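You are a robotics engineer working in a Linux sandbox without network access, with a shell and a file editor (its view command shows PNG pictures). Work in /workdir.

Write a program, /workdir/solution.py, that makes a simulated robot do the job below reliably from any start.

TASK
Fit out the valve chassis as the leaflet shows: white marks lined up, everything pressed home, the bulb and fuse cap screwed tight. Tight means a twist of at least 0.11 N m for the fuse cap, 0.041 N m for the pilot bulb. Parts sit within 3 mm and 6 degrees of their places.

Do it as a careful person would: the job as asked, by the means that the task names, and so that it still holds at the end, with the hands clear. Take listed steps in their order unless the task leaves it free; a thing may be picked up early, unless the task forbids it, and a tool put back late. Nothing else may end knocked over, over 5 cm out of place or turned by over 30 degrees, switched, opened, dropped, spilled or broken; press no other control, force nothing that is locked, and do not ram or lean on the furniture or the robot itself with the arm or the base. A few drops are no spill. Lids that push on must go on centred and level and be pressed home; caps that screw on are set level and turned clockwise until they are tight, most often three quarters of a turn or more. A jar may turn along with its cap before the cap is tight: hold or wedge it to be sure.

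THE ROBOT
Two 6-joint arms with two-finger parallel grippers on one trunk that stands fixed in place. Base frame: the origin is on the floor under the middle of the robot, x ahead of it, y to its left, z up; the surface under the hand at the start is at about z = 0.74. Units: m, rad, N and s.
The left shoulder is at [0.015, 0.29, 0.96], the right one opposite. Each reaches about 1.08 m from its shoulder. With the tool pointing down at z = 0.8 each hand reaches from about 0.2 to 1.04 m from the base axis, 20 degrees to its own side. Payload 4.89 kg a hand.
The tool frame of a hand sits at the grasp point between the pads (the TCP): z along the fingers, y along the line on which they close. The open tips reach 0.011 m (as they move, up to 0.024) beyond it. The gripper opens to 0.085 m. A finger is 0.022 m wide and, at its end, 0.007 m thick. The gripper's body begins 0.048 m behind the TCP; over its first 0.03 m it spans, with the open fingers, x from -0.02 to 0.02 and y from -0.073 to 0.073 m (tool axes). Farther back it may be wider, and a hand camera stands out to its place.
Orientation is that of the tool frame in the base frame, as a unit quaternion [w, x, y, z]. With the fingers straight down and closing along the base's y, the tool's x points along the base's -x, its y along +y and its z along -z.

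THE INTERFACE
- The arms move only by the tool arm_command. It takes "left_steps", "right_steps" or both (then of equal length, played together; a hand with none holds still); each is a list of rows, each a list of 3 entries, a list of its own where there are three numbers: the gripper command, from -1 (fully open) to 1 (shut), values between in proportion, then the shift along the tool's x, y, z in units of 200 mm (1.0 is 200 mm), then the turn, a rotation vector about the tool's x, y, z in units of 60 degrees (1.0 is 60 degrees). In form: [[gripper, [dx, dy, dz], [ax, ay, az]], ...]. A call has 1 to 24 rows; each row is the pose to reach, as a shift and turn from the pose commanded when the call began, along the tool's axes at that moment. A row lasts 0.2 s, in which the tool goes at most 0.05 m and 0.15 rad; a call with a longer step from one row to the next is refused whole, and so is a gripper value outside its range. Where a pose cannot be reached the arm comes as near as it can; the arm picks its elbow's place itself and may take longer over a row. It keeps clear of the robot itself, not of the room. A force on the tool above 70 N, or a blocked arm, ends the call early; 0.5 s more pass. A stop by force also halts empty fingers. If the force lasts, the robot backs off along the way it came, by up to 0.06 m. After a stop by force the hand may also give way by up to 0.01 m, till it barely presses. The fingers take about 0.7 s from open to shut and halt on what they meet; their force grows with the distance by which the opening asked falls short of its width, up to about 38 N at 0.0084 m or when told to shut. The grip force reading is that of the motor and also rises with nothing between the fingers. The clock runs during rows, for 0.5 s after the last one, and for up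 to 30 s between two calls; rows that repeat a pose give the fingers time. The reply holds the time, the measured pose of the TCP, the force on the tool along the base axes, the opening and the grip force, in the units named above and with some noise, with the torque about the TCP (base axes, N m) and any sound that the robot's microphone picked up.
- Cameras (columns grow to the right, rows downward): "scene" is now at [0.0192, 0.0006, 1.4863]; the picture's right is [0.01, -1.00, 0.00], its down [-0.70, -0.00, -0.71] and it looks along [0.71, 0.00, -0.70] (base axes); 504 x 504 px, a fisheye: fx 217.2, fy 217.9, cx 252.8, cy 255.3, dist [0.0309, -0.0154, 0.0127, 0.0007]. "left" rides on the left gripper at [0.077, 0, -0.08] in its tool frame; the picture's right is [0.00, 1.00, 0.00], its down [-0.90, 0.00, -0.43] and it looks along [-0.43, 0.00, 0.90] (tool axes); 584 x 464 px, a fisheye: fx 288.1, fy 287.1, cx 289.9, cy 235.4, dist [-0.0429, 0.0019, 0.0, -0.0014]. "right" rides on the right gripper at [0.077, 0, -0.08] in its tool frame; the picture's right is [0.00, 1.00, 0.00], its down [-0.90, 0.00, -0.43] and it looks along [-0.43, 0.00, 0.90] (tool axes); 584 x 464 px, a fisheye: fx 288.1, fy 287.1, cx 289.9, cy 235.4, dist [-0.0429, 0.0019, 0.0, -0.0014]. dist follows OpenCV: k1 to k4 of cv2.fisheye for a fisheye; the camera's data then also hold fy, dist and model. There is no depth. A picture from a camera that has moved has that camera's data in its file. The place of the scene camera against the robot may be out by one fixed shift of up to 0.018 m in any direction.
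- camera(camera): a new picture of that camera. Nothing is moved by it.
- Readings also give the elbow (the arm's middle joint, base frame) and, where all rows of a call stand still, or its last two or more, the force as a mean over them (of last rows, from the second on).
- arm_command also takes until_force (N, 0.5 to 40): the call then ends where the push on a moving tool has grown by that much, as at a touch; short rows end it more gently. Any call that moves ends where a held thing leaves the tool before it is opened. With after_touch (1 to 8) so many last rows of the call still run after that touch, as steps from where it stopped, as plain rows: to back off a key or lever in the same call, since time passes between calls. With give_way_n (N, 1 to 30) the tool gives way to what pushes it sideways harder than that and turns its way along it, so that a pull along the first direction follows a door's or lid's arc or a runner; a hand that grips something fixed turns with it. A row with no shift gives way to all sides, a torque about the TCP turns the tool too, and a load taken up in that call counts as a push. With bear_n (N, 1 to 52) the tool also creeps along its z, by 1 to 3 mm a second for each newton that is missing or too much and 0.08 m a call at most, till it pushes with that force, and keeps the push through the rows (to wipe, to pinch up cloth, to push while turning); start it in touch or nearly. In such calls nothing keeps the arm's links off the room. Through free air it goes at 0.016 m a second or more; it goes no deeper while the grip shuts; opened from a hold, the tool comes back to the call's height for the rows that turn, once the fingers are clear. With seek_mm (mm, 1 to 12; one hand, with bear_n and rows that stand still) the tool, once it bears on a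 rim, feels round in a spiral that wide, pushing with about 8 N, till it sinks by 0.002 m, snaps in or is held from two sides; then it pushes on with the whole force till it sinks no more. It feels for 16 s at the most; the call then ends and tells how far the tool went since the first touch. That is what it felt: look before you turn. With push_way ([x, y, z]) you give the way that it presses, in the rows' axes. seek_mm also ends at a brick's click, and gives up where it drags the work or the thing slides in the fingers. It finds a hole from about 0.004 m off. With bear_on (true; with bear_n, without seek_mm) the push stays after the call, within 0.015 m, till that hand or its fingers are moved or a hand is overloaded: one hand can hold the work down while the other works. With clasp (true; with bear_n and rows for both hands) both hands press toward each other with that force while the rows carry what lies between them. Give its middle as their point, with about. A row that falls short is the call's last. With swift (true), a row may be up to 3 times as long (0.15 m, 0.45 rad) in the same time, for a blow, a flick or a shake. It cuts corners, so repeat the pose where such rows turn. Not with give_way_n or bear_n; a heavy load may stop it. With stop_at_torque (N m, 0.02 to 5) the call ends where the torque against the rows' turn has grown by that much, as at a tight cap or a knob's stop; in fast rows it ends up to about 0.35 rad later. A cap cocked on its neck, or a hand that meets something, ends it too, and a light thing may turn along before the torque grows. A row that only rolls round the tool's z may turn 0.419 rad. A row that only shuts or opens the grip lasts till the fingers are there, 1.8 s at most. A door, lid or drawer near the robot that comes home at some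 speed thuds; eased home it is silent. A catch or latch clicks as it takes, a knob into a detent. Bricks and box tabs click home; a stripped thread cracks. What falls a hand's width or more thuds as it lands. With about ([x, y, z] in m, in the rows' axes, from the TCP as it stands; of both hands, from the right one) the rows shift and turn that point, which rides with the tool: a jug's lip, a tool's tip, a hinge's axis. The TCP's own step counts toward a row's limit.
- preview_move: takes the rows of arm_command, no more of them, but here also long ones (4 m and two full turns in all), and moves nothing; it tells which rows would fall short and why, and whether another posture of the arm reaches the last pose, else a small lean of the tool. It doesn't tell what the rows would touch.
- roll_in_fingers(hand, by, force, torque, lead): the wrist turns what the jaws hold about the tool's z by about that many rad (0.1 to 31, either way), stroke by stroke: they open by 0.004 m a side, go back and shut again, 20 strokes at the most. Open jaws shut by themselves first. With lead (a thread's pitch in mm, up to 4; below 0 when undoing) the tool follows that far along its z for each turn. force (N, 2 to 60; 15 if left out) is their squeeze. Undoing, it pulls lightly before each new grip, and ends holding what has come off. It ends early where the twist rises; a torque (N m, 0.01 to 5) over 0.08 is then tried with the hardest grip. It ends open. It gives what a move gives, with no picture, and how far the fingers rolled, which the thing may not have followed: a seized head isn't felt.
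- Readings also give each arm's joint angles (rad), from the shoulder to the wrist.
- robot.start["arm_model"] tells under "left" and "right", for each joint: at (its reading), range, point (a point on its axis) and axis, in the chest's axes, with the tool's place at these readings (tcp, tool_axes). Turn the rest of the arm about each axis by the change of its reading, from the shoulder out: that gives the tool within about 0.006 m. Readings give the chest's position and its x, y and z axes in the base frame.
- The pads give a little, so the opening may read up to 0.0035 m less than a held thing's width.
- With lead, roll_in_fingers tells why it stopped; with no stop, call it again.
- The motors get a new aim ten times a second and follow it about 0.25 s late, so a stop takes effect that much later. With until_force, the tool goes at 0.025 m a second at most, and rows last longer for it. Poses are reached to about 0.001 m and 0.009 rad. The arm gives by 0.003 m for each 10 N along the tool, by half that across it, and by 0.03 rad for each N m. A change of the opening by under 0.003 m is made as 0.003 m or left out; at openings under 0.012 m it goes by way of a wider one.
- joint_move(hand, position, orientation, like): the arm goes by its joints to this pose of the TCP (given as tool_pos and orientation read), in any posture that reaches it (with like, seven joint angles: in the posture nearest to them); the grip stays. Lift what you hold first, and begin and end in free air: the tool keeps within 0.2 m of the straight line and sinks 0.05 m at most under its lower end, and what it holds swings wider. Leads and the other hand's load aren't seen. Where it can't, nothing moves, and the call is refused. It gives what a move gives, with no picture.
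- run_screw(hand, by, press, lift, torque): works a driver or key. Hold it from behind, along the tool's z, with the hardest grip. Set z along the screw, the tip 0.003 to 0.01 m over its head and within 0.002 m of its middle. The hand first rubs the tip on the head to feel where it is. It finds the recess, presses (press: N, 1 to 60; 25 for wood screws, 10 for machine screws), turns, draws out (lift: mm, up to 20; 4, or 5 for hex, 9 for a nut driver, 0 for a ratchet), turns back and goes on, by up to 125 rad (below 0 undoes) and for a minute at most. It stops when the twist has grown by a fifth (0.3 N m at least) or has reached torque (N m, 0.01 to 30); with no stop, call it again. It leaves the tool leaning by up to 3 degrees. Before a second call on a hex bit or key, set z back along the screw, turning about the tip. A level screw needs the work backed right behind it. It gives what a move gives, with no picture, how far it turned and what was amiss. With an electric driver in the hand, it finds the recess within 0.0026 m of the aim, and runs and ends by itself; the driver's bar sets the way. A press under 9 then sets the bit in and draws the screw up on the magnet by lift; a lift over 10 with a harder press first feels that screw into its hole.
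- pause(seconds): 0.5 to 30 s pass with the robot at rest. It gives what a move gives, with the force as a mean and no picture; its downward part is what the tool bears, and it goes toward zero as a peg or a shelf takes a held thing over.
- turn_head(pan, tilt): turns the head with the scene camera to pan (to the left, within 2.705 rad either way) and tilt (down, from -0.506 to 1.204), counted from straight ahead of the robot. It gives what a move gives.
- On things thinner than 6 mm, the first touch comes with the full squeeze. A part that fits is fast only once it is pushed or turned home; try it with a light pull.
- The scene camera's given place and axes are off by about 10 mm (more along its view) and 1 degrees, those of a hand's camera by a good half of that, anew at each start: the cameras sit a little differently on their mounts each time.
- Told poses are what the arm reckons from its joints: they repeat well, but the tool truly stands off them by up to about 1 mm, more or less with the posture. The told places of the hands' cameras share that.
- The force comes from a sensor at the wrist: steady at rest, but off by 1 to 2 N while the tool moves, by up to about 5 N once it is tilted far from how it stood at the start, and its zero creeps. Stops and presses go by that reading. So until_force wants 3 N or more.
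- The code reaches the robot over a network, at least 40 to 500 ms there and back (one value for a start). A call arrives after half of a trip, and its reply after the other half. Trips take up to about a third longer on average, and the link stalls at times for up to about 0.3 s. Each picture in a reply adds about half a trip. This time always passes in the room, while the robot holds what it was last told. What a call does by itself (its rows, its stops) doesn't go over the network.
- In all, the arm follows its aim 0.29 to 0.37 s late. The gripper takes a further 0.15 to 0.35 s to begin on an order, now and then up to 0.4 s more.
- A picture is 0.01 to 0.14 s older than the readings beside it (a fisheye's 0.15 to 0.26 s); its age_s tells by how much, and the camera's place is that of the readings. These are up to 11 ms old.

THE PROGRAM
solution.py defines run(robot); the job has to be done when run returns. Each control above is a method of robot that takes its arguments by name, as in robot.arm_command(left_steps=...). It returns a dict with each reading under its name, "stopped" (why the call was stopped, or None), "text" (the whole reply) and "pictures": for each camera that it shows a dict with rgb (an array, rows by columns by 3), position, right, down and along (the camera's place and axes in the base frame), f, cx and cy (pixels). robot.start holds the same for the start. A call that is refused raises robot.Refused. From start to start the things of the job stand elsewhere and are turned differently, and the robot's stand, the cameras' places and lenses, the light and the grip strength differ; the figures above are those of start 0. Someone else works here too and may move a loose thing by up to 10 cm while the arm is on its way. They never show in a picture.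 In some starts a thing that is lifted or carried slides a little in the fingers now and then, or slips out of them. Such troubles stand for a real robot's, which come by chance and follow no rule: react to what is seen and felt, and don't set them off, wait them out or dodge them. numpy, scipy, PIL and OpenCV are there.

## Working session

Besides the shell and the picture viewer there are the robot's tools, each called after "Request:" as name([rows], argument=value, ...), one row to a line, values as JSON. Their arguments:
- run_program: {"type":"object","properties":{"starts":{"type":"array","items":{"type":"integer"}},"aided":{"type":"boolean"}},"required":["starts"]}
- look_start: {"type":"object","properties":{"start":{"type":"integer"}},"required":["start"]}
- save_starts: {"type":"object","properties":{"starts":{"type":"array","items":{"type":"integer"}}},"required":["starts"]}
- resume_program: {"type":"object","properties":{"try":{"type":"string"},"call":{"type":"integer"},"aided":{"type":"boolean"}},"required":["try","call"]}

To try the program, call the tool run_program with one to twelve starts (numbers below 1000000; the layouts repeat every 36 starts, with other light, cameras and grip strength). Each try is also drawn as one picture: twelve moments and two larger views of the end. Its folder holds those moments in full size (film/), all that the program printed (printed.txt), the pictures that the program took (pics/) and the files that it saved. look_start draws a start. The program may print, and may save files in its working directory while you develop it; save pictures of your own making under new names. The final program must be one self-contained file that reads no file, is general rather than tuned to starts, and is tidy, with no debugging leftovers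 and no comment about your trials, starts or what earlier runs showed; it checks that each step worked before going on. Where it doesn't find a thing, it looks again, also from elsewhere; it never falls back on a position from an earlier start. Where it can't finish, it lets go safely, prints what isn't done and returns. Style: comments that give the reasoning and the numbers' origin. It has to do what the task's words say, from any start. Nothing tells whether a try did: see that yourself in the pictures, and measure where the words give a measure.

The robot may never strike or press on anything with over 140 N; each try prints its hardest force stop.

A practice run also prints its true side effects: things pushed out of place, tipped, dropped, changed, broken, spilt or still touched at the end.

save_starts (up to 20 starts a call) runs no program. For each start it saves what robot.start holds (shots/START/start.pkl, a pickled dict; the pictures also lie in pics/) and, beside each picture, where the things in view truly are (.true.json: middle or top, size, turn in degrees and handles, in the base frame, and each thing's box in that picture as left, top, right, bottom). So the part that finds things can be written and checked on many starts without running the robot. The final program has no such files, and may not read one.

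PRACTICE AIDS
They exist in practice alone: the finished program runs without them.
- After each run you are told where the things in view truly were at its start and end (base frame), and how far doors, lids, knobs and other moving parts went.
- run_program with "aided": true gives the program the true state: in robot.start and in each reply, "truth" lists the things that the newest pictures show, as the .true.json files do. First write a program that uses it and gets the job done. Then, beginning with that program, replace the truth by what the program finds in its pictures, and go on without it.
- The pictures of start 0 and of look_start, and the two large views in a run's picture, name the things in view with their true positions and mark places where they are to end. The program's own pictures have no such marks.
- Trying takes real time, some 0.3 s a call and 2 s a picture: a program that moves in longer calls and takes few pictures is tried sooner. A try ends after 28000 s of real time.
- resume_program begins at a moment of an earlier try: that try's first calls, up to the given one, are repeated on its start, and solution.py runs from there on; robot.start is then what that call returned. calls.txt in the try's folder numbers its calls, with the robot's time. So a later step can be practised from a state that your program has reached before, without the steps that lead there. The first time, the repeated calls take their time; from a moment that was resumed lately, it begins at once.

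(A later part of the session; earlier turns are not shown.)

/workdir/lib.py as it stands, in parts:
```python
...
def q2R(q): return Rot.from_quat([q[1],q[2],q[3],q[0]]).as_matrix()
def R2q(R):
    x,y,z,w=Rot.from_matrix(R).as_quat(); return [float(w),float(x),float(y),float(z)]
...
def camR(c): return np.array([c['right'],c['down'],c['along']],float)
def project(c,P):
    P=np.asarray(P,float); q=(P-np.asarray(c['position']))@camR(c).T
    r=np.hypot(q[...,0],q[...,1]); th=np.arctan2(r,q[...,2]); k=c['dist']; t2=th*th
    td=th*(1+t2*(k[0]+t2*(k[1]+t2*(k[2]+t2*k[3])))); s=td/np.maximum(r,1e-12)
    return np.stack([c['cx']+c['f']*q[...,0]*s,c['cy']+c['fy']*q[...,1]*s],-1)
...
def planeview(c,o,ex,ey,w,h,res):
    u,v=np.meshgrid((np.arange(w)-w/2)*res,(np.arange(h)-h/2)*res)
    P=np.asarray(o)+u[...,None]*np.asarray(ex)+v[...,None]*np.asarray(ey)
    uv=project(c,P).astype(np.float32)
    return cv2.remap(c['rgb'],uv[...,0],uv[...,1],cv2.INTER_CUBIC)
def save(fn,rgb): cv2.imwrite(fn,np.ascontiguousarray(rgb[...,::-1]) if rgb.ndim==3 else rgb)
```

View /workdir/tmp/a.png

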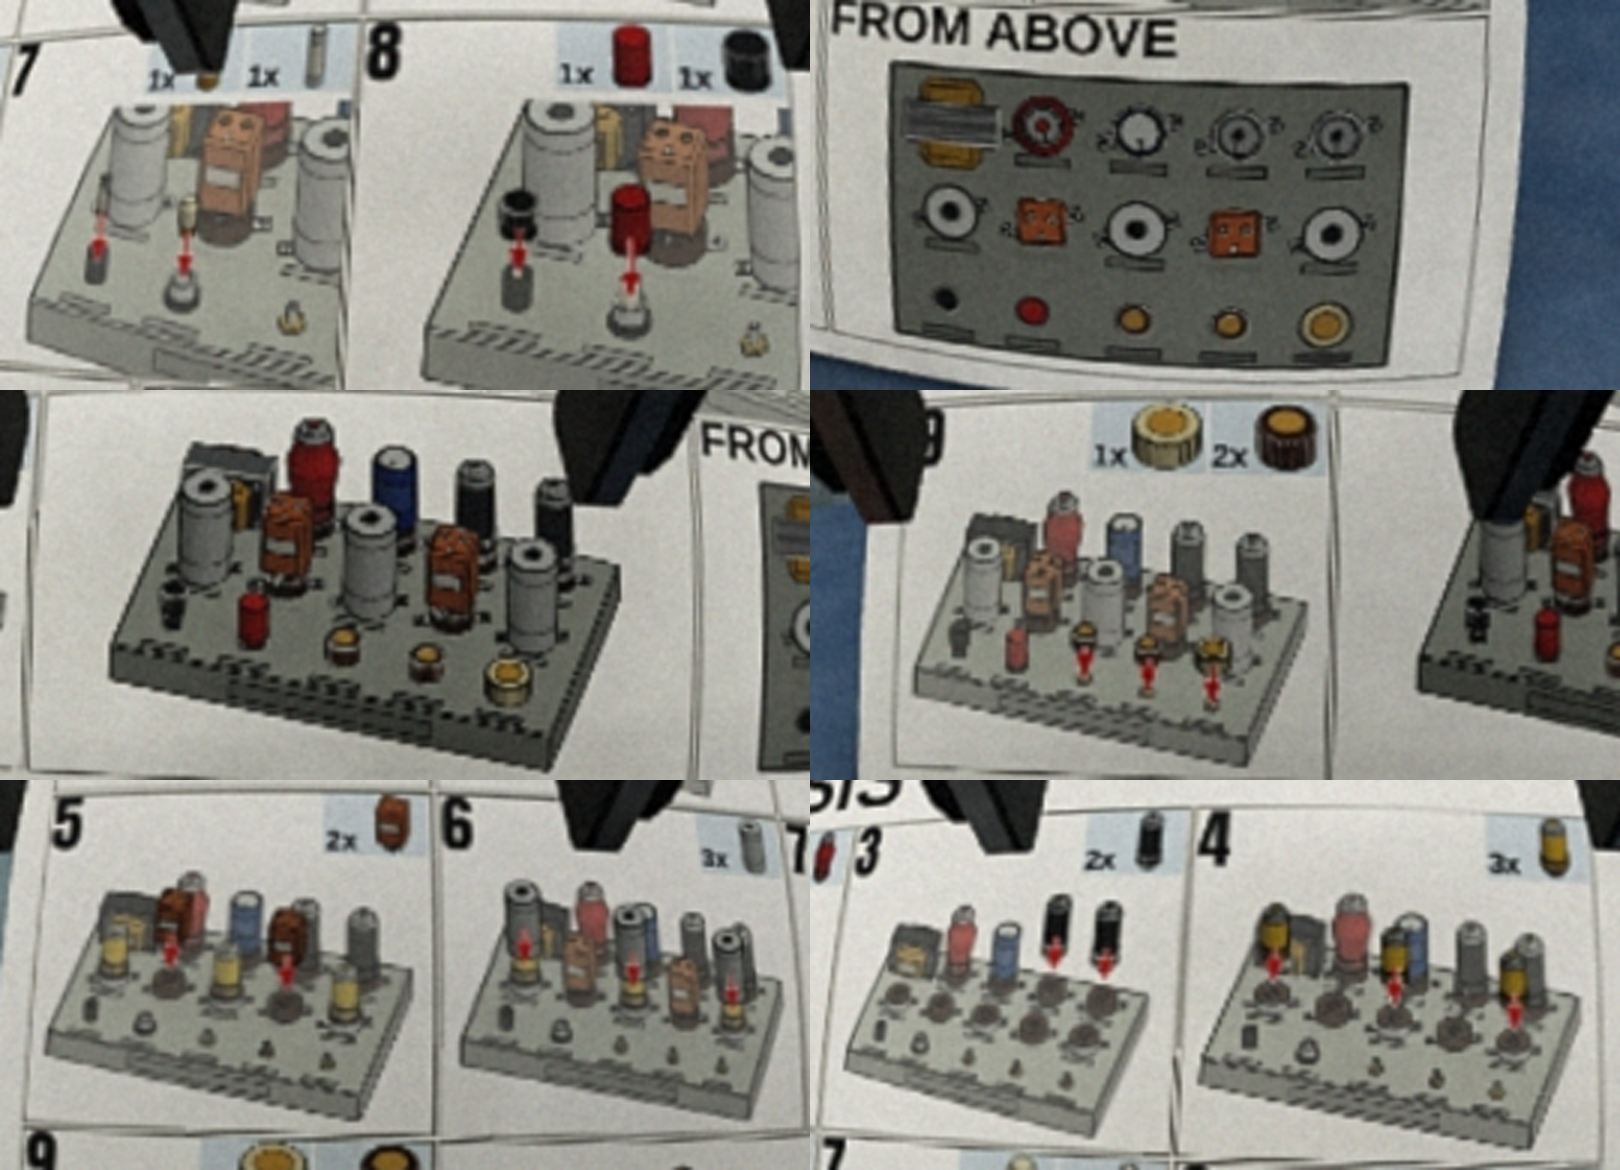

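View /workdir/tmp/b.png

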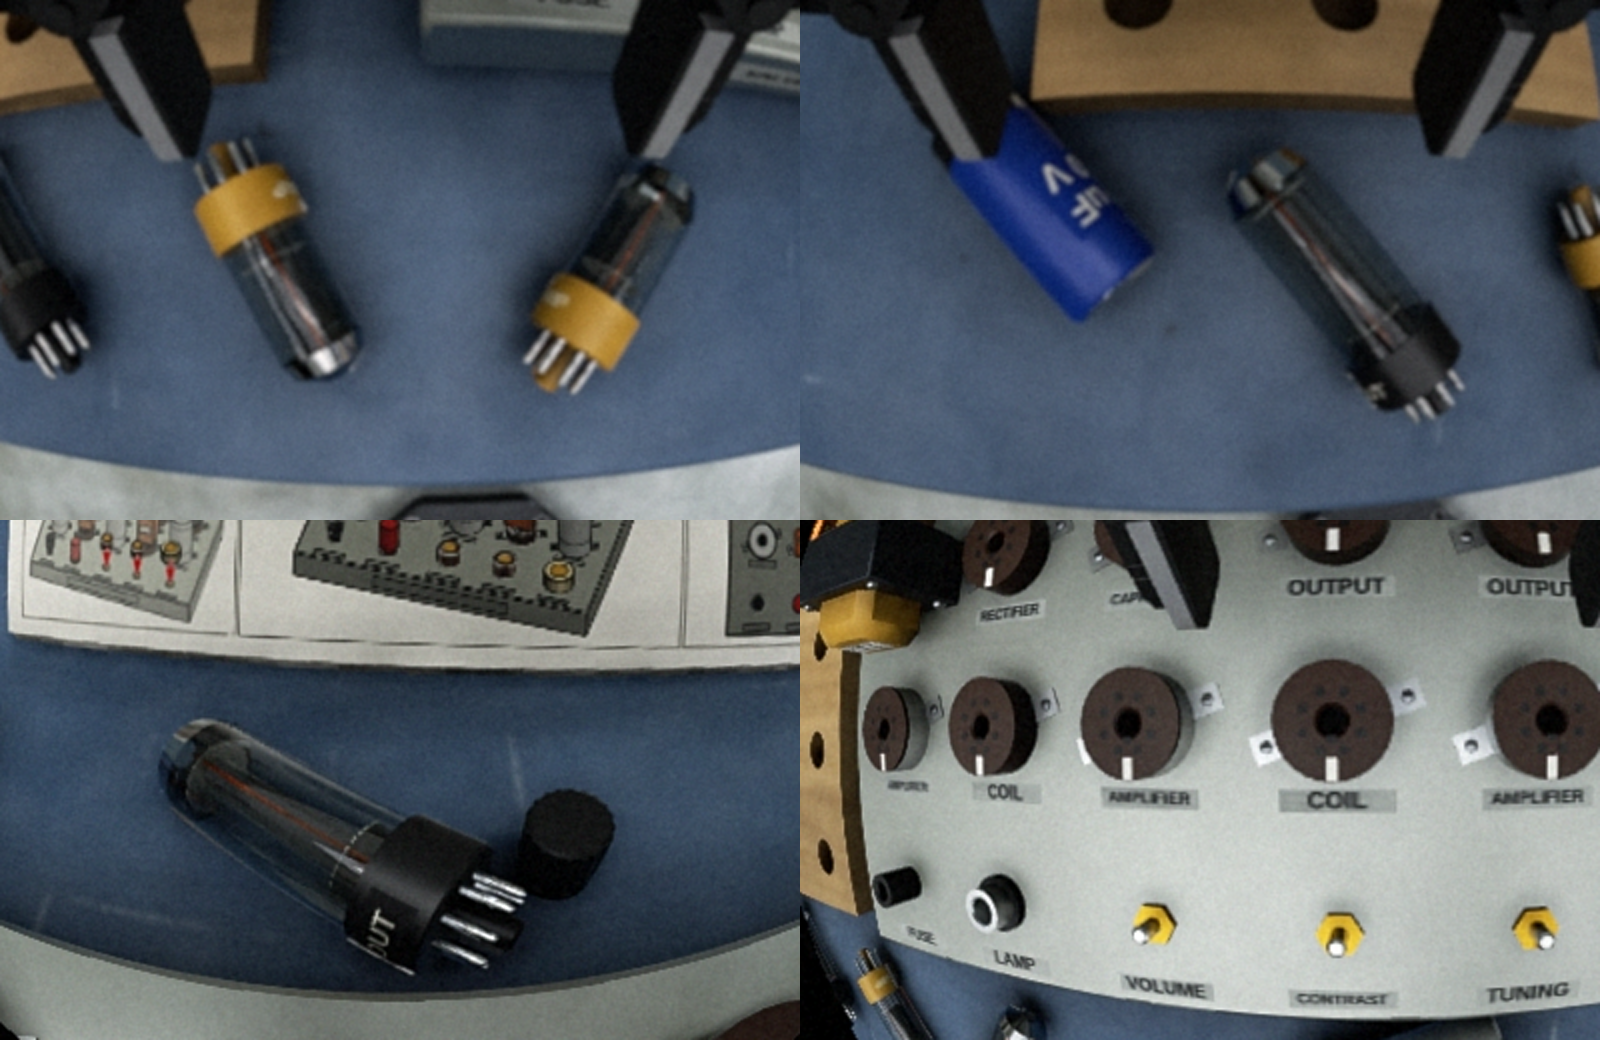

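```bash
mkdir -p /workdir/dev; cd /workdir; cat > dev/kin0.py <<'EOF'
import sys, time, json, pickle
sys.path.insert(0,'/workdir')
from lib import *
SIDE={'left':1,'right':-1}
Z=np.array([0,0,1.])
def rot(v): return Rot.from_rotvec(v).as_matrix()
def pose(p,R):
    T=np.eye(4); T[:3,:3]=R; T[:3,3]=p; return T
DOWN=np.diag([-1.,1,-1])
def fk(h,q):
    s=SIDE[h]; phi=-s*q[0]; er=np.array([np.cos(phi),np.sin(phi),0]); el=np.array([-np.sin(phi),np.cos(phi),0])
    b=np.array([0.06,s*0.42,0.96]); a=q[1]+q[3]; psi=a-q[4]
    u=er*np.cos(psi)-Z*np.sin(psi); v=-(Z*np.cos(psi)+er*np.sin(psi))
    W=b+0.425*(np.sin(q[1])*er+np.cos(q[1])*Z)+0.392*(np.sin(a)*er+np.cos(a)*Z)-s*0.134*el+0.1*u
    z=v*np.sin(q[5])-s*el*np.cos(q[5]); x=rot(-s*q[6]*z)@(-u)
    return pose(W+0.242*z,np.array([x,np.cross(z,x),z]).T)
def ik(h,T,br=1):
    s=SIDE[h]; z=T[:3,2]; W=T[:3,3]-0.242*z-np.array([0.06,s*0.42,0.96])
    phi=np.arctan2(W[1],W[0])+s*np.arcsin(0.134/np.hypot(W[0],W[1]))
    er=np.array([np.cos(phi),np.sin(phi),0]); el=np.array([-np.sin(phi),np.cos(phi),0])
    q5=br*np.arccos(np.clip(-s*z@el,-1,1)); v=(z+s*el*np.cos(q5))/np.sin(q5)
    psi=np.arctan2(-v@er,-v[2]); u=er*np.cos(psi)-Z*np.sin(psi)
    P=W-0.1*u; r,hh=P@er,P[2]; c=(r*r+hh*hh-0.425**2-0.392**2)/(2*0.425*0.392)
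    if abs(c)>1: return None
    q3=np.arccos(c); q1=np.arctan2(r,hh)-np.arctan2(0.392*np.sin(q3),0.425+0.392*np.cos(q3))
    q4=(q1+q3-psi+1.3)%(2*np.pi)-1.3
    x=T[:3,0]; q6=-s*np.arctan2(np.cross(-u,x)@z,-u@x)
    return np.array([-s*phi,q1,0,q3,q4,q5,q6])
def Rt(yaw=0,tilt=0,side=0):
    return rot(Z*np.radians(yaw))@rot(np.array([0,-np.radians(tilt),0]))@rot(np.array([np.radians(side),0,0]))@DOWN
class Bot:
    def __init__(s,robot):
        s.r=robot; s.last=robot.start; s.log=[]; s.g={h:float(np.clip(1-2*s.last[h+'_width']/0.085,-1,1)) for h in SIDE}; s.pics=[]
    def call(s,name,**k):
        t=time.time(); r=getattr(s.r,name)(**k); s.log.append((name,time.time()-t,r['time']-s.last['time'],len(r.get('pictures') or {})))
        s.last=r; return r
    def T(s,h): return pose(s.last[h+'_tool_pos'],q2R(s.last[h+'_orientation']))
    def q(s,h): return np.array(s.last[h+'_joint angles'])
    def F(s,h): return np.array(s.last[h+'_wrist_force'])
    def jm(s,h,T,br=1):
        q=ik(h,T,br)
        if q is None: print('no ik',T[:3,3]); return None
        try: return s.call('joint_move',hand=h,position=T[:3,3].tolist(),orientation=R2q(T[:3,:3]),like=q.tolist())
        except s.r.Refused as e: print('refused',e,q.round(2)); return None
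    def rows(s,h,T,step=0.045,astep=0.14,hold=0,T0=None):
        D=np.linalg.inv(s.T(h) if T0 is None else T0)@T; d=D[:3,3]; a=Rot.from_matrix(D[:3,:3]).as_rotvec()
        n=int(max(1,np.ceil(np.linalg.norm(d)/step),np.ceil(np.linalg.norm(a)/astep)))
        return [[s.g[h],(d*min(1,i/n)/0.2).tolist(),(a*min(1,i/n)/np.radians(60)).tolist()] for i in range(1,n+1+hold)]
    def lin(s,h,T,step=0.045,astep=0.14,hold=0,**k):
        while True:
            rows=s.rows(h,T,step,astep,hold)
            r=s.call('arm_command',**{h+'_steps':rows[:24]},**k)
            if len(rows)<=24+hold or r['stopped']: return r
    def grip(s,h,w,n=1):
        s.g[h]=float(np.clip(1-2*w/0.085,-1,1)); return s.call('arm_command',**{h+'_steps':[[s.g[h],[0,0,0],[0,0,0]]]*n})
    def snap(s,h,tag='',wait=0.5):
        if wait: s.call('pause',seconds=wait)
        r=s.call('camera',camera=h); p=dict(r['pictures'][h]); p['hand']=h; p['tag']=tag; p['truth']=r.get('truth')
        p['T']={k:s.T(k) for k in SIDE}; p['w']={k:r[k+'_width'] for k in SIDE}; p['q']={k:s.q(k) for k in SIDE}
        s.pics.append(p); return p
    def brief(s,h,tag=''):
        r=s.last; print(tag,'t',r['time'],'p',r[h+'_tool_pos'],'F',r[h+'_wrist_force'],'M',r[h+'_wrist_torque'],'w',r[h+'_width'],'gf',r[h+'_grip_force'],'stop',r['stopped'],'|',[l for l in r['text'].split('\n') if not l.startswith(('time','left_','right_','chest','head pan'))])
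    def done(s):
        pickle.dump(s.pics,open('pics.pkl','wb'))
        for n in set(l[0] for l in s.log):
            L=np.array([l[1:] for l in s.log if l[0]==n]); print(n,len(L),'wall,sim,pics',L.mean(0).round(2))
def camat(cam,R): return pose(np.array(cam)-R@np.array([0.077,0,-0.08]),R)
EOF
cat > solution.py <<'EOF'
import sys; sys.path.insert(0,'/workdir/dev')
from kin0 import *
def run(robot):
    b=Bot(robot); print(list(robot.start.keys())); print(robot.start['truth'][:2] if isinstance(robot.start['truth'],list) else robot.start['truth'])
    for h in SIDE: print((fk(h,b.q(h))-b.T(h)).round(4), ik(h,b.T(h))-b.q(h))
    b.jm('left',pose([0.5,0.42,1.0],Rt()))
    def tour(h,poses,tag):
        for T in poses:
            if b.jm(h,T):
                print(tag,(b.T(h)[:3,3]-T[:3,3]).round(4),(fk(h,b.q(h))[:3,3]-b.T(h)[:3,3]).round(4))
                b.snap(h,tag)
    c=np.array([0.783,-0.07,0])
    ch=[pose(c+[0,0,0.92],Rt(y)) for y in (0,60,120,-120,-60)]+[pose(c+[-0.03,dy,0.88],Rt(0,t,s)) for dy,t,s in ((-0.09,0,0),(0.0,25,0),(0.07,0,0),(0,0,25),(0,0,-25))]+[pose(c+[-0.04,dy,0.835],Rt(0,10,0)) for dy in (-0.09,0.0)]
    tour('right',ch,'chassis')
    tour('right',[pose([0.72,-0.3,0.83],Rt(y,t)) for y,t in ((0,0),(0,35),(70,20),(-70,20))]+[pose([0.87,-0.37,0.82],Rt(0,10))],'small')
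    b.jm('right',pose([0.5,-0.42,1.0],Rt()))
    ch=[pose(c+[-0.02,0.04,0.92],Rt(y)) for y in (0,60,120,-120,-60)]+[pose(c+[-0.05,0.09,0.85],Rt(y,t,s)) for y,t,s in ((0,0,0),(0,35,0),(-50,20,0))]
    tour('left',ch,'chassis')
    b.jm('left',pose([0.7,0.2,0.95],Rt()))
    tour('left',[pose([0.92,0.33,0.82],Rt(0,20)),pose([0.92,0.23,0.82],Rt(0,20)),pose([0.78,0.23,0.86],Rt(0,0)),pose([0.66,0.33,0.82],Rt(0,0))],'valves')
    # one hand seen by the other
    b.jm('left',pose([0.62,0.2,1.0],Rt()))
    b.jm('right',camat([0.62,-0.05,1.03],Rt(70,60)))
    for y,w in ((0,0.085),(90,0.085),(90,0.03),(-90,0.03),(0,0.03),(90,0.0)):
        b.jm('left',pose([0.62,0.13,0.95],Rt(y))); b.grip('left',w); b.brief('left'); b.snap('right','hand')
    b.done()
EOF
```

```text
(no output)
```

Request:
run_program(starts=[0], aided=true)

```text
start 0: the program crashed; ended at 6 s after 4 calls; force stops 0; side effects: none; picture: runs/004_start0/film.png
truly, at the start (base frame, m): valve chassis middle [0.783, -0.07, 0.787], turned -90.0 degrees; long fuse middle [0.707, -0.318, 0.76], turned -90.0 degrees; rectifier valve middle [0.944, 0.36, 0.758], turned 177.0 degrees; smoothing capacitor middle [0.656, 0.335, 0.755], turned 133.0 degrees; output valve middle [0.624, 0.24, 0.755], turned 124.0 degrees; output valve middle [0.926, -0.069, 0.755], turned 142.0 degrees; small valve middle [0.761, 0.385, 0.754], turned -72.0 degrees; small valve middle [0.623, 0.14, 0.754], turned -70.0 degrees; small valve middle [0.617, 0.042, 0.754], turned 48.0 degrees; coil module middle [0.925, 0.229, 0.756], turned 70.0 degrees; coil module middle [0.932, 0.096, 0.756], turned 123.0 degrees; screening can middle [0.644, -0.154, 0.759], turned -68.0 degrees; screening can middle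 [0.65, -0.355, 0.759], turned 72.0 degrees; screening can middle [0.709, -0.439, 0.775], turned -14.0 degrees; pilot bulb middle [0.756, -0.265, 0.746], turned -2.0 degrees; fuse cap middle [0.926, -0.123, 0.75], turned -156.0 degrees
truly, at the end (base frame, m): valve chassis middle [0.783, -0.07, 0.787], turned -90.0 degrees; long fuse middle [0.707, -0.318, 0.76], turned -90.0 degrees; rectifier valve middle [0.944, 0.36, 0.758], turned 177.0 degrees; smoothing capacitor middle [0.656, 0.335, 0.755], turned 133.0 degrees; output valve middle [0.624, 0.24, 0.755], turned 124.0 degrees; output valve middle [0.926, -0.069, 0.755], turned 142.0 degrees; small valve middle [0.761, 0.385, 0.754], turned -72.0 degrees; small valve middle [0.623, 0.14, 0.754], turned -70.0 degrees; small valve middle [0.617, 0.042, 0.754], turned 48.0 degrees; coil module middle [0.925, 0.229, 0.756], turned 70.0 degrees; coil module middle [0.932, 0.096, 0.756], turned 123.0 degrees; screening can middle [0.644, -0.154, 0.759], turned -68.0 degrees; screening can middle [0.65, -0.355, 0.759], turned 72.0 degrees; screening can middle [0.709, -0.439, 0.775], turned -14.0 degrees; pilot bulb middle [0.756, -0.265, 0.746], turned -2.0 degrees; fuse cap middle [0.926, -0.123, 0.75], turned -156.0 degrees
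['stopped', 'text', 'time', 'left_tool_pos', 'left_orientation', 'left_wrist_force', 'left_wrist_torque', 'left_width', 'left_grip_force', 'left_joint angles', 'left_elbow', 'right_tool_pos', 'right_orientation', 'right_wrist_force', 'right_wrist_torque', 'right_width', 'right_grip_force', 'right_joint angles', 'right_elbow', 'chest position', 'chest axes', 'head pan, tilt', 'truth', 'pictures', 'arm_model']
[{'name': 'valve chassis', 'centre': [0.783, -0.07, 0.787], 'size': [0.336, 0.2, 0.095], 'yaw': -90.0, 'tilt': 0, 'foot_top_z': [0.74, 0.835]}, {'name': 'long fuse', 'centre': [0.707, -0.318, 0.76], 'size': [0.006, 0.006, 0.032], 'yaw': -90.0, 'tilt': 0, 'foot_top_z': [0.744, 0.776]}]
[[ 0.     -0.      0.0001 -0.0001]
 [ 0.     -0.      0.0002  0.0004]
 [-0.0001  0.0002  0.     -0.    ]
 [ 0.      0.      0.      0.    ]] [ 0.00054856  0.00075319  0.         -0.00102772 -0.00027453 -0.00020367
  0.00054856]
[[-0.      0.     -0.      0.    ]
 [-0.     -0.     -0.0003  0.0005]
 [ 0.     -0.0003  0.      0.    ]
 [ 0.      0.      0.      0.    ]] [-1.03462761e-03 -3.53492942e-04  0.00000000e+00  4.28583728e-04
  7.39318785e-05 -2.71729252e-04 -1.03455959e-03]
chassis [0.0001 0.0004 0.0001] [ 0.0003 -0.0002  0.0006]
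Traceback (most recent call last):
  File "solution.py", line 14, in run
    tour('right',ch,'chassis')
    ~~~~^^^^^^^^^^^^^^^^^^^^^^
  File "solution.py", line 11, in tour
    b.snap(h,tag)
    ~~~~~~^^^^^^^
  File "/workdir/dev/kin0.py", line 58, in snap
    r=s.call('camera',camera=h); p=dict(r['pictures'][h]); p['hand']=h; p['tag']=tag; p['truth']=r.get('truth')
  File "/workdir/dev/kin0.py", line 35, in call
    t=time.time(); r=getattr(s.r,name)(**k); s.log.append((name,time.time()-t,r['time']-s.last['time'],len(r.get('pictures') or {})))
                                                                              ~^^^^^^^^
KeyError: 'time'
```

```bash
cd /workdir; python3 - <<'EOF'
s=open('dev/kin0.py').read()
s=s.replace("""t=time.time(); r=getattr(s.r,name)(**k); s.log""","""t=time.time(); r=getattr(s.r,name)(**k); r={**s.last,'pictures':{},**r}; s.log""")
open('dev/kin0.py','w').write(s)
EOF
```

```text
(no output)
```

Request:
run_program(starts=[0], aided=true)

```text
start 0: the program ran to its end; ended at 149 s after 116 calls; force stops 0; side effects: none; picture: runs/005_start0/film.png
truly, at the start (base frame, m): valve chassis middle [0.783, -0.07, 0.787], turned -90.0 degrees; long fuse middle [0.707, -0.318, 0.76], turned -90.0 degrees; rectifier valve middle [0.944, 0.36, 0.758], turned 177.0 degrees; smoothing capacitor middle [0.656, 0.335, 0.755], turned 133.0 degrees; output valve middle [0.624, 0.24, 0.755], turned 124.0 degrees; output valve middle [0.926, -0.069, 0.755], turned 142.0 degrees; small valve middle [0.761, 0.385, 0.754], turned -72.0 degrees; small valve middle [0.623, 0.14, 0.754], turned -70.0 degrees; small valve middle [0.617, 0.042, 0.754], turned 48.0 degrees; coil module middle [0.925, 0.229, 0.756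], turned 70.0 degrees; coil module middle [0.932, 0.096, 0.756], turned 123.0 degrees; screening can middle [0.644, -0.154, 0.759], turned -68.0 degrees; screening can middle [0.65, -0.355, 0.759], turned 72.0 degrees; screening can middle [0.709, -0.439, 0.775], turned -14.0 degrees; pilot bulb middle [0.756, -0.265, 0.746], turned -2.0 degrees; fuse cap middle [0.926, -0.123, 0.75], turned -156.0 degrees
truly, at the end (base frame, m): valve chassis middle [0.783, -0.07, 0.787], turned -90.0 degrees; rectifier valve middle [0.944, 0.36, 0.758], turned 177.0 degrees; smoothing capacitor middle [0.656, 0.335, 0.755], turned 133.0 degrees; output valve middle [0.624, 0.24, 0.755], turned 124.0 degrees; output valve middle [0.926, -0.069, 0.755], turned 142.0 degrees; small valve middle [0.761, 0.385, 0.754], turned -72.0 degrees; small valve middle [0.623, 0.14, 0.754], turned -70.0 degrees; small valve middle [0.617, 0.042, 0.754], turned 48.0 degrees; coil module middle [0.925, 0.229, 0.756], turned 70.0 degrees; coil module middle [0.932, 0.096, 0.756], turned 123.0 degrees; screening can middle [0.644, -0.154, 0.759], turned -68.0 degrees; screening can middle [0.65, -0.355, 0.759], turned 72.0 degrees; screening can middle [0.709, -0.439, 0.775], turned -14.0 degrees; tuning knob middle [0.658, -0.282, 0.749], turned 58.0 degrees; valve holder middle [0.773, 0.24, 0.75], turned -90.0 degrees
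0.0002]
small [0.0001 0.0004 0.0001] [-0.0004  0.0003 -0.0001]
small [0.0001 0.0007 0.0001] [ 0.      0.0004 -0.0005]
small [ 0.0004  0.0004 -0.0003] [-0.0005  0.0004 -0.0001]
chassis [-0.0003 -0.0001  0.0004] [0.0001 0.0004 0.0002]
chassis [-0.0003 -0.0001  0.0004] [ 0.0001  0.0004 -0.0006]
chassis [-0.0003 -0.0001  0.0004] [ 0.0001  0.0004 -0.0003]
chassis [ 0.     -0.0004  0.001 ] [-0.0002  0.0002 -0.001 ]
chassis [-0.0003 -0.0002 -0.0001] [ 0.0001 -0.0006  0.0009]
chassis [-0.0002  0.     -0.0004] [0.0003 0.     0.0007]
chassis [0.0002 0.     0.0001] [-0.0005 -0.0006  0.0007]
chassis [-0.0001  0.0001 -0.0002] [0.0003 0.0009 0.0007]
valves [ 0.0003  0.0001 -0.0004] [-0.      0.0001  0.0005]
valves [0.     0.0008 0.0002] [-0.0003 -0.     -0.0008]
valves [0.     0.0001 0.0003] [-0.0001 -0.001  -0.0001]
valves [0.0004 0.0004 0.0003] [-0.0003 -0.0008  0.0001]
refused it found no way there; nothing moved [0.26 0.38 0.   1.61 2.   1.57 0.26]
 t 130.7 p [0.6202, 0.1995, 1.0002] F [-0.1, -0.4, 0.2] M [0.07, 0.01, -0.01] w 0.0853 gf 0.2 stop None | ["left joints allow a turn about the tool's z of: [3.142, -2.793]"]
refused it found no way there; nothing moved [0.26 0.38 0.   1.61 2.   1.57 1.83]
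 t 133.5 p [0.6203, 0.1995, 1.0002] F [-0.1, -0.3, 0.2] M [0.05, 0.01, -0.01] w 0.0853 gf 0.0 stop None | ["left joints allow a turn about the tool's z of: [3.142, -2.793]"]
refused it found no way there; nothing moved [0.26 0.38 0.   1.61 2.   1.57 1.83]
 t 136.8 p [0.6202, 0.1995, 1.0002] F [-0.1, -0.5, 0.3] M [0.08, 0.01, -0.01] w 0.0295 gf 0.0 stop None | ["left joints allow a turn about the tool's z of: [3.142, -2.793]"]
refused it found no way there; nothing moved [ 0.26  0.38  0.    1.61  2.    1.57 -1.31]
 t 139.6 p [0.6202, 0.1995, 1.0002] F [-0.1, -0.6, 0.2] M [0.09, -0.01, -0.01] w 0.0295 gf 0.0 stop None | ["left joints allow a turn about the tool's z of: [3.142, -2.793]"]
 t 144.4 p [0.6192, 0.1308, 0.9505] F [-0.2, 0.1, 0.8] M [-0.01, -0.02, 0.0] w 0.0295 gf 0.0 stop None | ["left joints allow a turn about the tool's z of: [3.316, -2.793]"]
refused it found no way there; nothing moved [0.26 0.38 0.   1.61 2.   1.57 1.83]
 t 147.8 p [0.6193, 0.1308, 0.9505] F [-0.2, 0.2, 0.8] M [-0.03, -0.01, 0.0] w 0.0 gf 30.6 stop None | ["left joints allow a turn about the tool's z of: [3.316, -2.793]"]
camera 35 wall,sim,pics [0.76 0.   1.  ]
pause 35 wall,sim,pics [0.71 1.2  0.  ]
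joint_move 35 wall,sim,pics [1.49 2.78 0.  ]
arm_command 6 wall,sim,pics [0.66 1.62 0.  ]
```

```bash
cd /workdir; grep -n refused runs/005_start0/printed.txt | head -3; python3 -c "
from lib import *
P=pickle.load(open('runs/005_start0/pics.pkl','rb'))
print([(i,p['hand'],p['tag']) for i,p in enumerate(P)])
ims=[p['rgb'][::-1,::-1] for p in P]
L=[10,11,12,13,15,16,23,24,25]
save('tmp/a.png',np.vstack([np.hstack([ims[j] for j in L[i:i+3]]) for i in range(0,9,3)]))
L=[26,27,28,29,33,34]
save('tmp/b.png',np.vstack([np.hstack([ims[j] for j in L[i:i+3]]) for i in range(0,6,3)]))
"
```

```text
42:refused it found no way there; nothing moved [0.26 0.38 0.   1.61 2.   1.57 0.26]
44:refused it found no way there; nothing moved [0.26 0.38 0.   1.61 2.   1.57 1.83]
46:refused it found no way there; nothing moved [0.26 0.38 0.   1.61 2.   1.57 1.83]
[(0, 'right', 'chassis'), (1, 'right', 'chassis'), (2, 'right', 'chassis'), (3, 'right', 'chassis'), (4, 'right', 'chassis'), (5, 'right', 'chassis'), (6, 'right', 'chassis'), (7, 'right', 'chassis'), (8, 'right', 'chassis'), (9, 'right', 'chassis'), (10, 'right', 'chassis'), (11, 'right', 'chassis'), (12, 'right', 'small'), (13, 'right', 'small'), (14, 'right', 'small'), (15, 'right', 'small'), (16, 'right', 'small'), (17, 'left', 'chassis'), (18, 'left', 'chassis'), (19, 'left', 'chassis'), (20, 'left', 'chassis'), (21, 'left', 'chassis'), (22, 'left', 'chassis'), (23, 'left', 'chassis'), (24, 'left', 'chassis'), (25, 'left', 'valves'), (26, 'left', 'valves'), (27, 'left', 'valves'), (28, 'left', 'valves'), (29, 'right', 'hand'), (30, 'right', 'hand'), (31, 'right', 'hand'), (32, 'right', 'hand'), (33, 'right', 'hand'), (34, 'right', 'hand')]
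```

View /workdir/tmp/a.png

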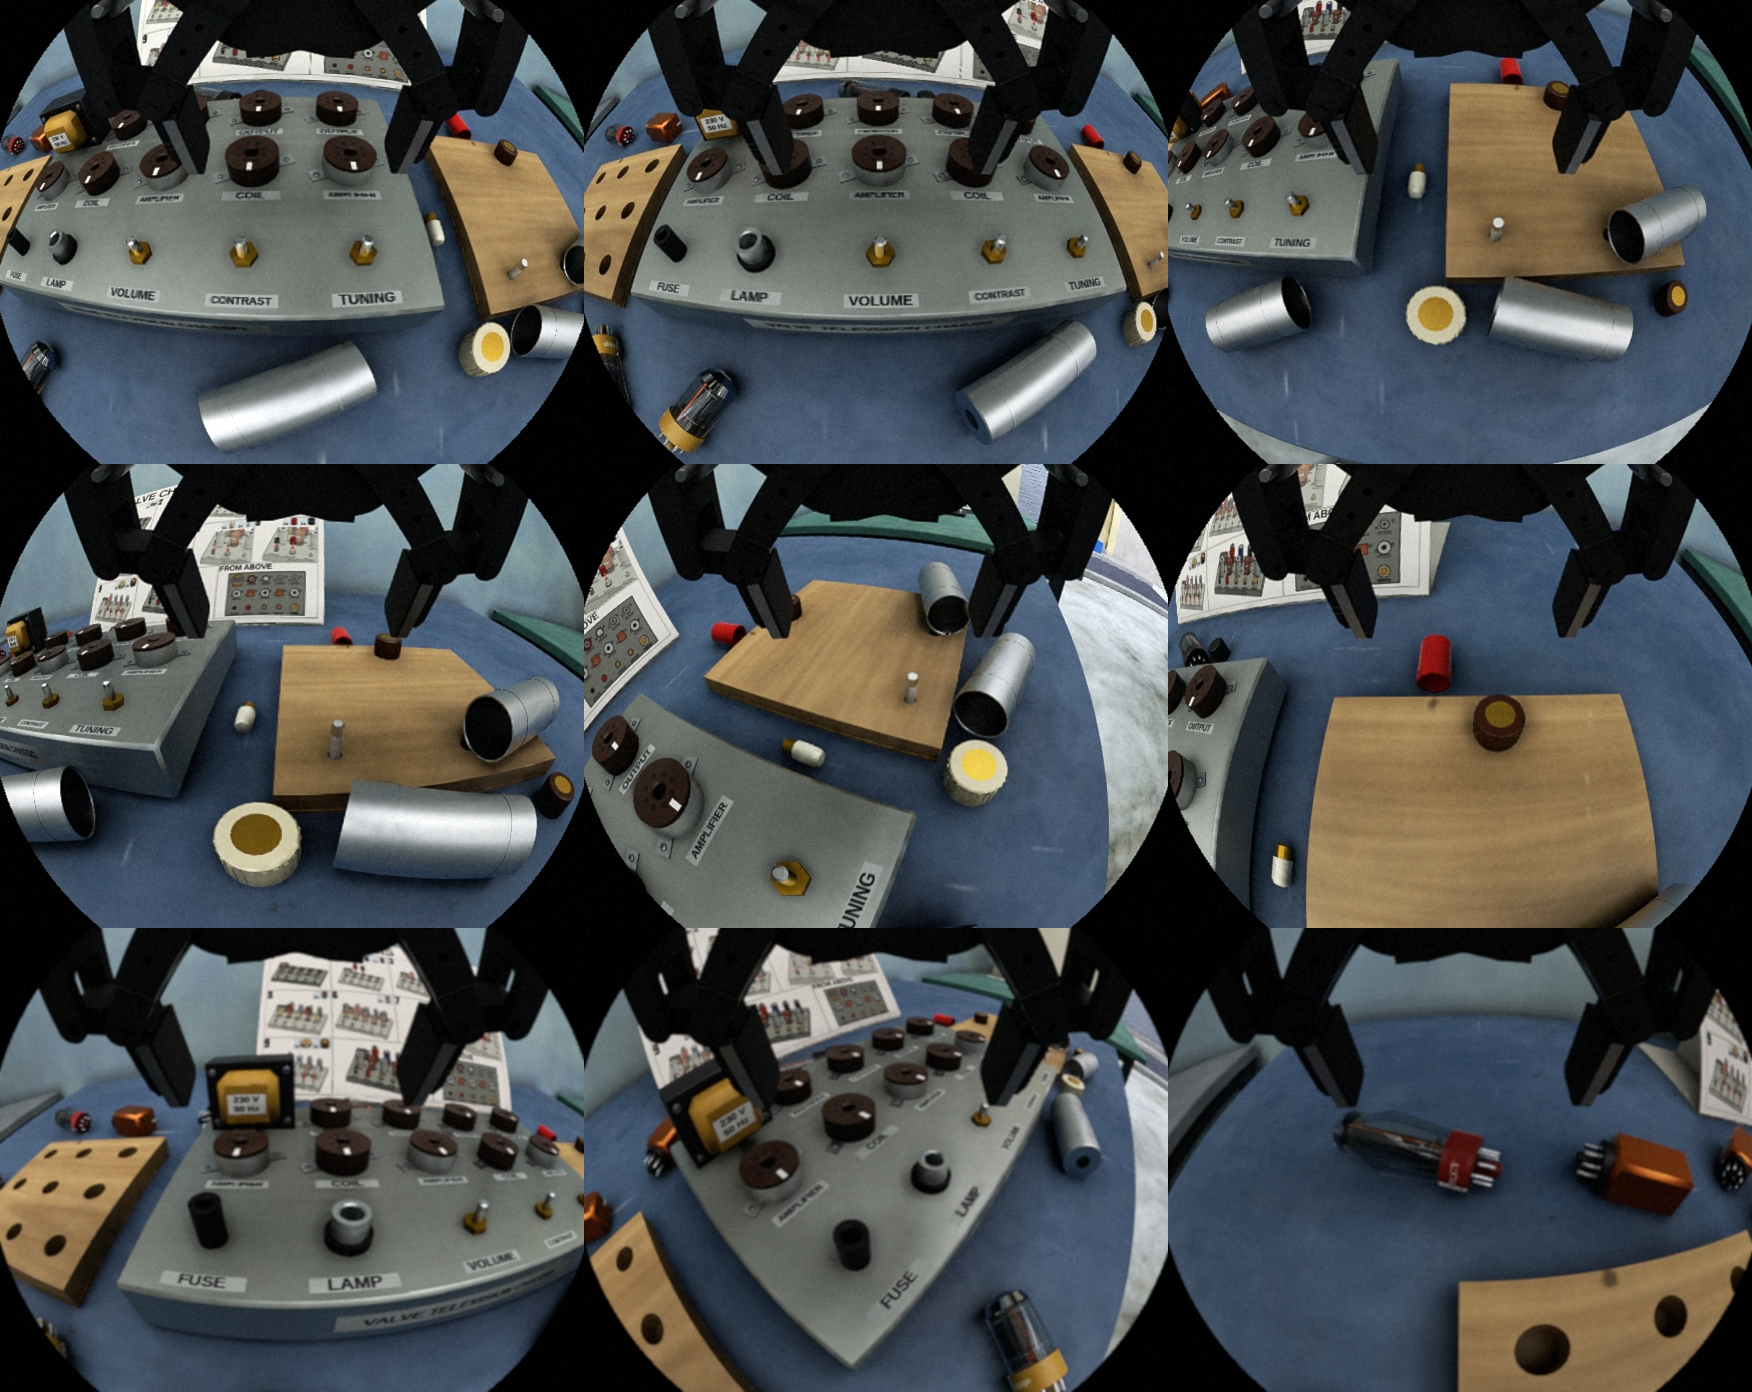

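View /workdir/tmp/b.png

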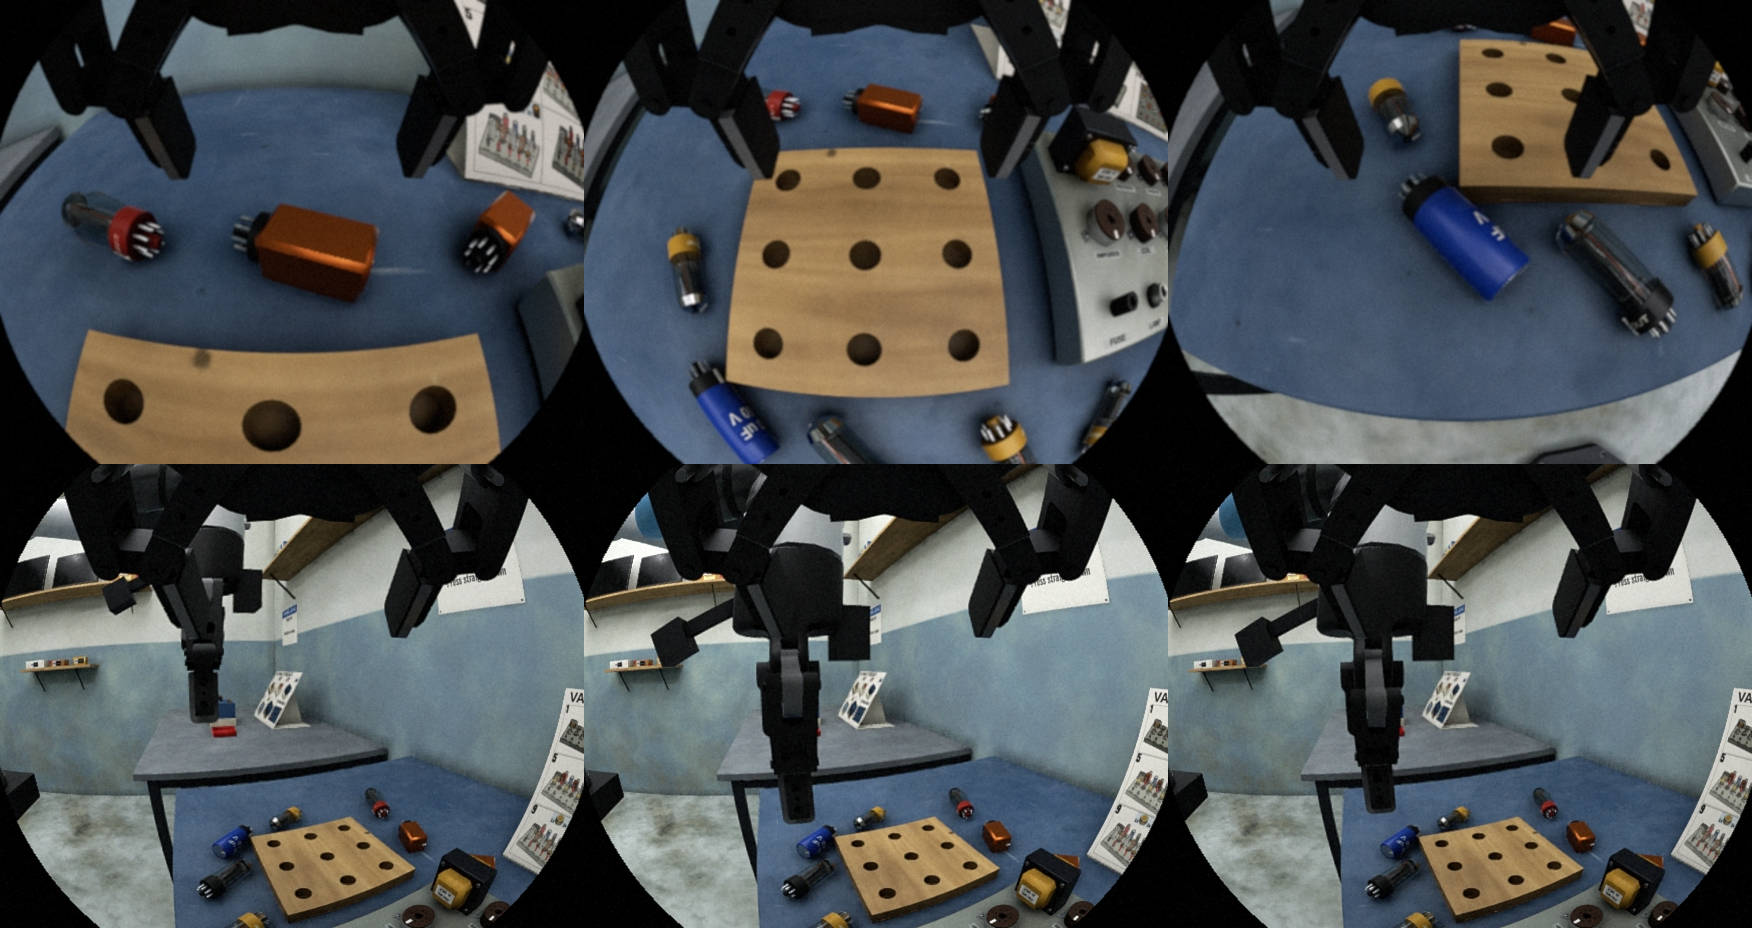

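```bash
cd /workdir; cat > dev/ba0.py <<'EOF'
import sys; sys.path.insert(0,'/workdir/dev')
from kin0 import *
from scipy.optimize import least_squares
P=pickle.load(open('runs/005_start0/pics.pkl','rb'))
for i in (0,1,2,8,17,19):
    p=P[i]; T=p['T'][p['hand']]; print(((p['position']-T[:3,3])@T[:3,:3]).round(4),(camR(p)@T[:3,:3]).round(4).tolist())
sift=cv2.SIFT_create(contrastThreshold=0.015)
def corr(p,x):
    T=p['T'][p['hand']]; c=dict(p); R=T[:3,:3]
    c['position']=p['position']+R@x[:3]; M=camR(p)@rot(R@x[3:6]).T; c['right'],c['down'],c['along']=M; return c
out={}
for h in SIDE:
    ids=[i for i,p in enumerate(P) if p['hand']==h and p['tag']=='chassis']
    F={}
    for i in ids:
        im=planeview(P[i],[0.783,-0.07,0.772],[0,-1,0],[-1,0,0],900,600,0.0004)
        kp,de=sift.detectAndCompute(cv2.cvtColor(im,cv2.COLOR_RGB2GRAY),None)
        xy=np.array([k.pt for k in kp]); W=np.stack([0.783-(xy[:,1]-300)*0.0004,-0.07-(xy[:,0]-450)*0.0004,np.full(len(xy),0.772)],1)
        uv=project(P[i],W); ok=(np.hypot(uv[:,0]-290,uv[:,1]-235)<270)&(uv[:,1]>5)&(uv[:,1]<460)
        F[i]=(W[ok],uv[ok],de[ok])
    M=[]
    for a in ids:
        for b in ids:
            if a<b:
                for m,n in cv2.BFMatcher().knnMatch(F[a][2],F[b][2],k=2):
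                    if m.distance<0.75*n.distance and np.linalg.norm(F[a][0][m.queryIdx]-F[b][0][m.trainIdx])<0.025: M.append((a,b,*F[a][1][m.queryIdx],*F[b][1][m.trainIdx]))
    M=np.array(M); print(h,len(M))
    def res(x,pts=False):
        C={i:corr(P[i],x) for i in ids}; o=np.zeros((2,len(M),3)); d=o.copy()
        for k in (0,1):
            for i in ids:
                m=M[:,k]==i; o[k,m]=C[i]['position']; d[k,m]=ray(C[i],M[m,2+2*k:4+2*k])
        n=np.cross(d[0],d[1]); nn=np.linalg.norm(n,axis=1); 
        t=np.einsum('ij,ij->i',np.cross(o[1]-o[0],d[1]),n)/nn**2
        if pts: return o[0]+d[0]*t[:,None]
        return np.einsum('ij,ij->i',o[1]-o[0],n)/nn*1000
    r=least_squares(res,np.zeros(6),loss='cauchy',f_scale=0.3,x_scale=0.01); print(r.x.round(4),np.median(abs(r.fun)))
    X=res(r.x,True)[abs(r.fun)<0.3]; hh,e=np.histogram(X[:,2],np.arange(0.76,0.80,0.0005)); print([(round(a,4),int(b)) for a,b in zip(e,hh) if b>25])
    out[h]=r.x
pickle.dump(out,open('tmp/cal0.pkl','wb'))
ims=[planeview(corr(P[i],out[P[i]['hand']]),[0.783,-0.07,z],[0,-1,0],[-1,0,0],1440,880,0.00025) for i,z in ((0,0.772),)]
save('tmp/a.png',np.vstack(ims))
EOF
python3 dev/ba0.py
```

```text
[ 0.076  -0.0004 -0.0786] [[-0.0013, 1.0, -0.0001], [-0.9028, -0.0012, -0.4301], [-0.4301, -0.0005, 0.9028]]
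[ 0.077  -0.0012 -0.0783] [[0.0007, 0.9999, 0.001], [-0.9024, 0.0011, -0.4311], [-0.4311, -0.0006, 0.9023]]
[ 0.0776 -0.0005 -0.0786] [[-0.0014, 1.0, -0.0001], [-0.9026, -0.0013, -0.4301], [-0.4302, -0.0005, 0.9028]]
[ 0.0763 -0.001  -0.0784] [[-0.0014, 1.0, -0.0008], [-0.9026, -0.0017, -0.4303], [-0.4303, 0.0001, 0.9027]]
[ 0.0771 -0.001  -0.0802] [[-0.001, 1.0, 0.0001], [-0.9025, -0.0009, -0.4306], [-0.4306, -0.0005, 0.9025]]
[ 0.0783  0.0008 -0.0799] [[-0.0011, 1.0, 0.0013], [-0.9021, -0.0005, -0.4317], [-0.4317, -0.0017, 0.9021]]
left 487
[-0.0049  0.0005  0.0029 -0.0105  0.0032  0.0027] 0.24694143772139848
[(np.float64(0.7795), 35), (np.float64(0.78), 65), (np.float64(0.7805), 52), (np.float64(0.781), 26)]
right 3561
[ 0.0066  0.0025 -0.0116 -0.0012  0.0087  0.0054] 0.2622994135765153
[(np.float64(0.778), 68), (np.float64(0.7785), 171), (np.float64(0.779), 320), (np.float64(0.7795), 422), (np.float64(0.78), 304), (np.float64(0.7805), 107), (np.float64(0.781), 37), (np.float64(0.794), 46), (np.float64(0.7945), 41), (np.float64(0.795), 28)]
```

```bash
cd /workdir; python3 - <<'EOF'
s=open('dev/ba0.py').read()
s=s.replace("""    c['position']=p['position']+R@x[:3]; M=camR(p)@rot(R@x[3:6]).T;""","""    M0=camR(p); p0=p['position']
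    if MODE>=1: p0=T[:3,3]+R@[0.077,0,-0.08]
    if MODE==2: M0=np.array([[0,1,0],[-0.9025,0,-0.4307],[-0.4307,0,0.9025]])@R.T
    c['position']=p0+R@x[:3]; M=M0@rot(R@x[3:6]).T;""")
s=s.replace("""    r=least_squares(res,np.zeros(6),loss='cauchy',f_scale=0.3,x_scale=0.01); print(r.x.round(4),np.median(abs(r.fun)))""","""    for MODE in (0,1,2):
        r=least_squares(res,np.zeros(6),loss='cauchy',f_scale=0.3,x_scale=0.01); print(MODE,r.x.round(4),np.median(abs(r.fun)))""")
s=s.replace("for i in (0,1,2,8,17,19):","for i in ():")
open('dev/ba0.py','w').write(s)
EOF
python3 dev/ba0.py
```

```text
left 487
0 [-0.0049  0.0005  0.0029 -0.0105  0.0032  0.0027] 0.24694143772139848
1 [-0.0047  0.0004  0.0029 -0.0112  0.002   0.0024] 0.22104242737399993
2 [-0.0043  0.0006  0.0037 -0.0097  0.0006  0.0028] 0.25354855132870535
[(np.float64(0.7785), 40), (np.float64(0.779), 94), (np.float64(0.7795), 33)]
right 3561
0 [ 0.0066  0.0025 -0.0116 -0.0012  0.0087  0.0054] 0.2622994135765153
1 [ 0.0077  0.003  -0.011   0.0008  0.0045  0.0075] 0.24090071701516255
2 [ 0.0073  0.0028 -0.0109 -0.      0.0054  0.0081] 0.26827491052418045
[(np.float64(0.779), 52), (np.float64(0.7795), 133), (np.float64(0.78), 286), (np.float64(0.7805), 390), (np.float64(0.781), 315), (np.float64(0.7815), 120), (np.float64(0.782), 69), (np.float64(0.795), 33), (np.float64(0.7955), 42), (np.float64(0.796), 44)]
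```

```bash
cd /workdir; cat >> dev/ba0.py <<'EOF'
MODE=1
def grid(im,res,step=0.02):
    im=im.copy(); h,w=im.shape[:2]
    for k in range(-20,21):
        x=int(w/2+k*step/res); y=int(h/2+k*step/res)
        if 0<=x<w: im[:12,x]=(255,0,0); cv2.putText(im,str(int(k*step*1000)),(x+2,22),0,0.4,(255,0,0),1)
        if 0<=y<h: im[y,:12]=(255,0,0); cv2.putText(im,str(int(-k*step*1000)),(14,y),0,0.4,(255,0,0),1)
    return im
ims=[np.median([planeview(corr(P[i],out[P[i]['hand']]),[0.783,-0.07,z],[0,-1,0],[-1,0,0],1440,880,0.00025) for i in ids],0).astype(np.uint8) for ids,z in (((0,1,2,3,4,5,7,8,9),0.780),((0,1,2,3,4,5,7,8,9),0.795))]
save('tmp/a.png',np.vstack([grid(i,0.00025) for i in ims]))
EOF
python3 dev/ba0.py >/dev/null
```

```text
(no output)
```

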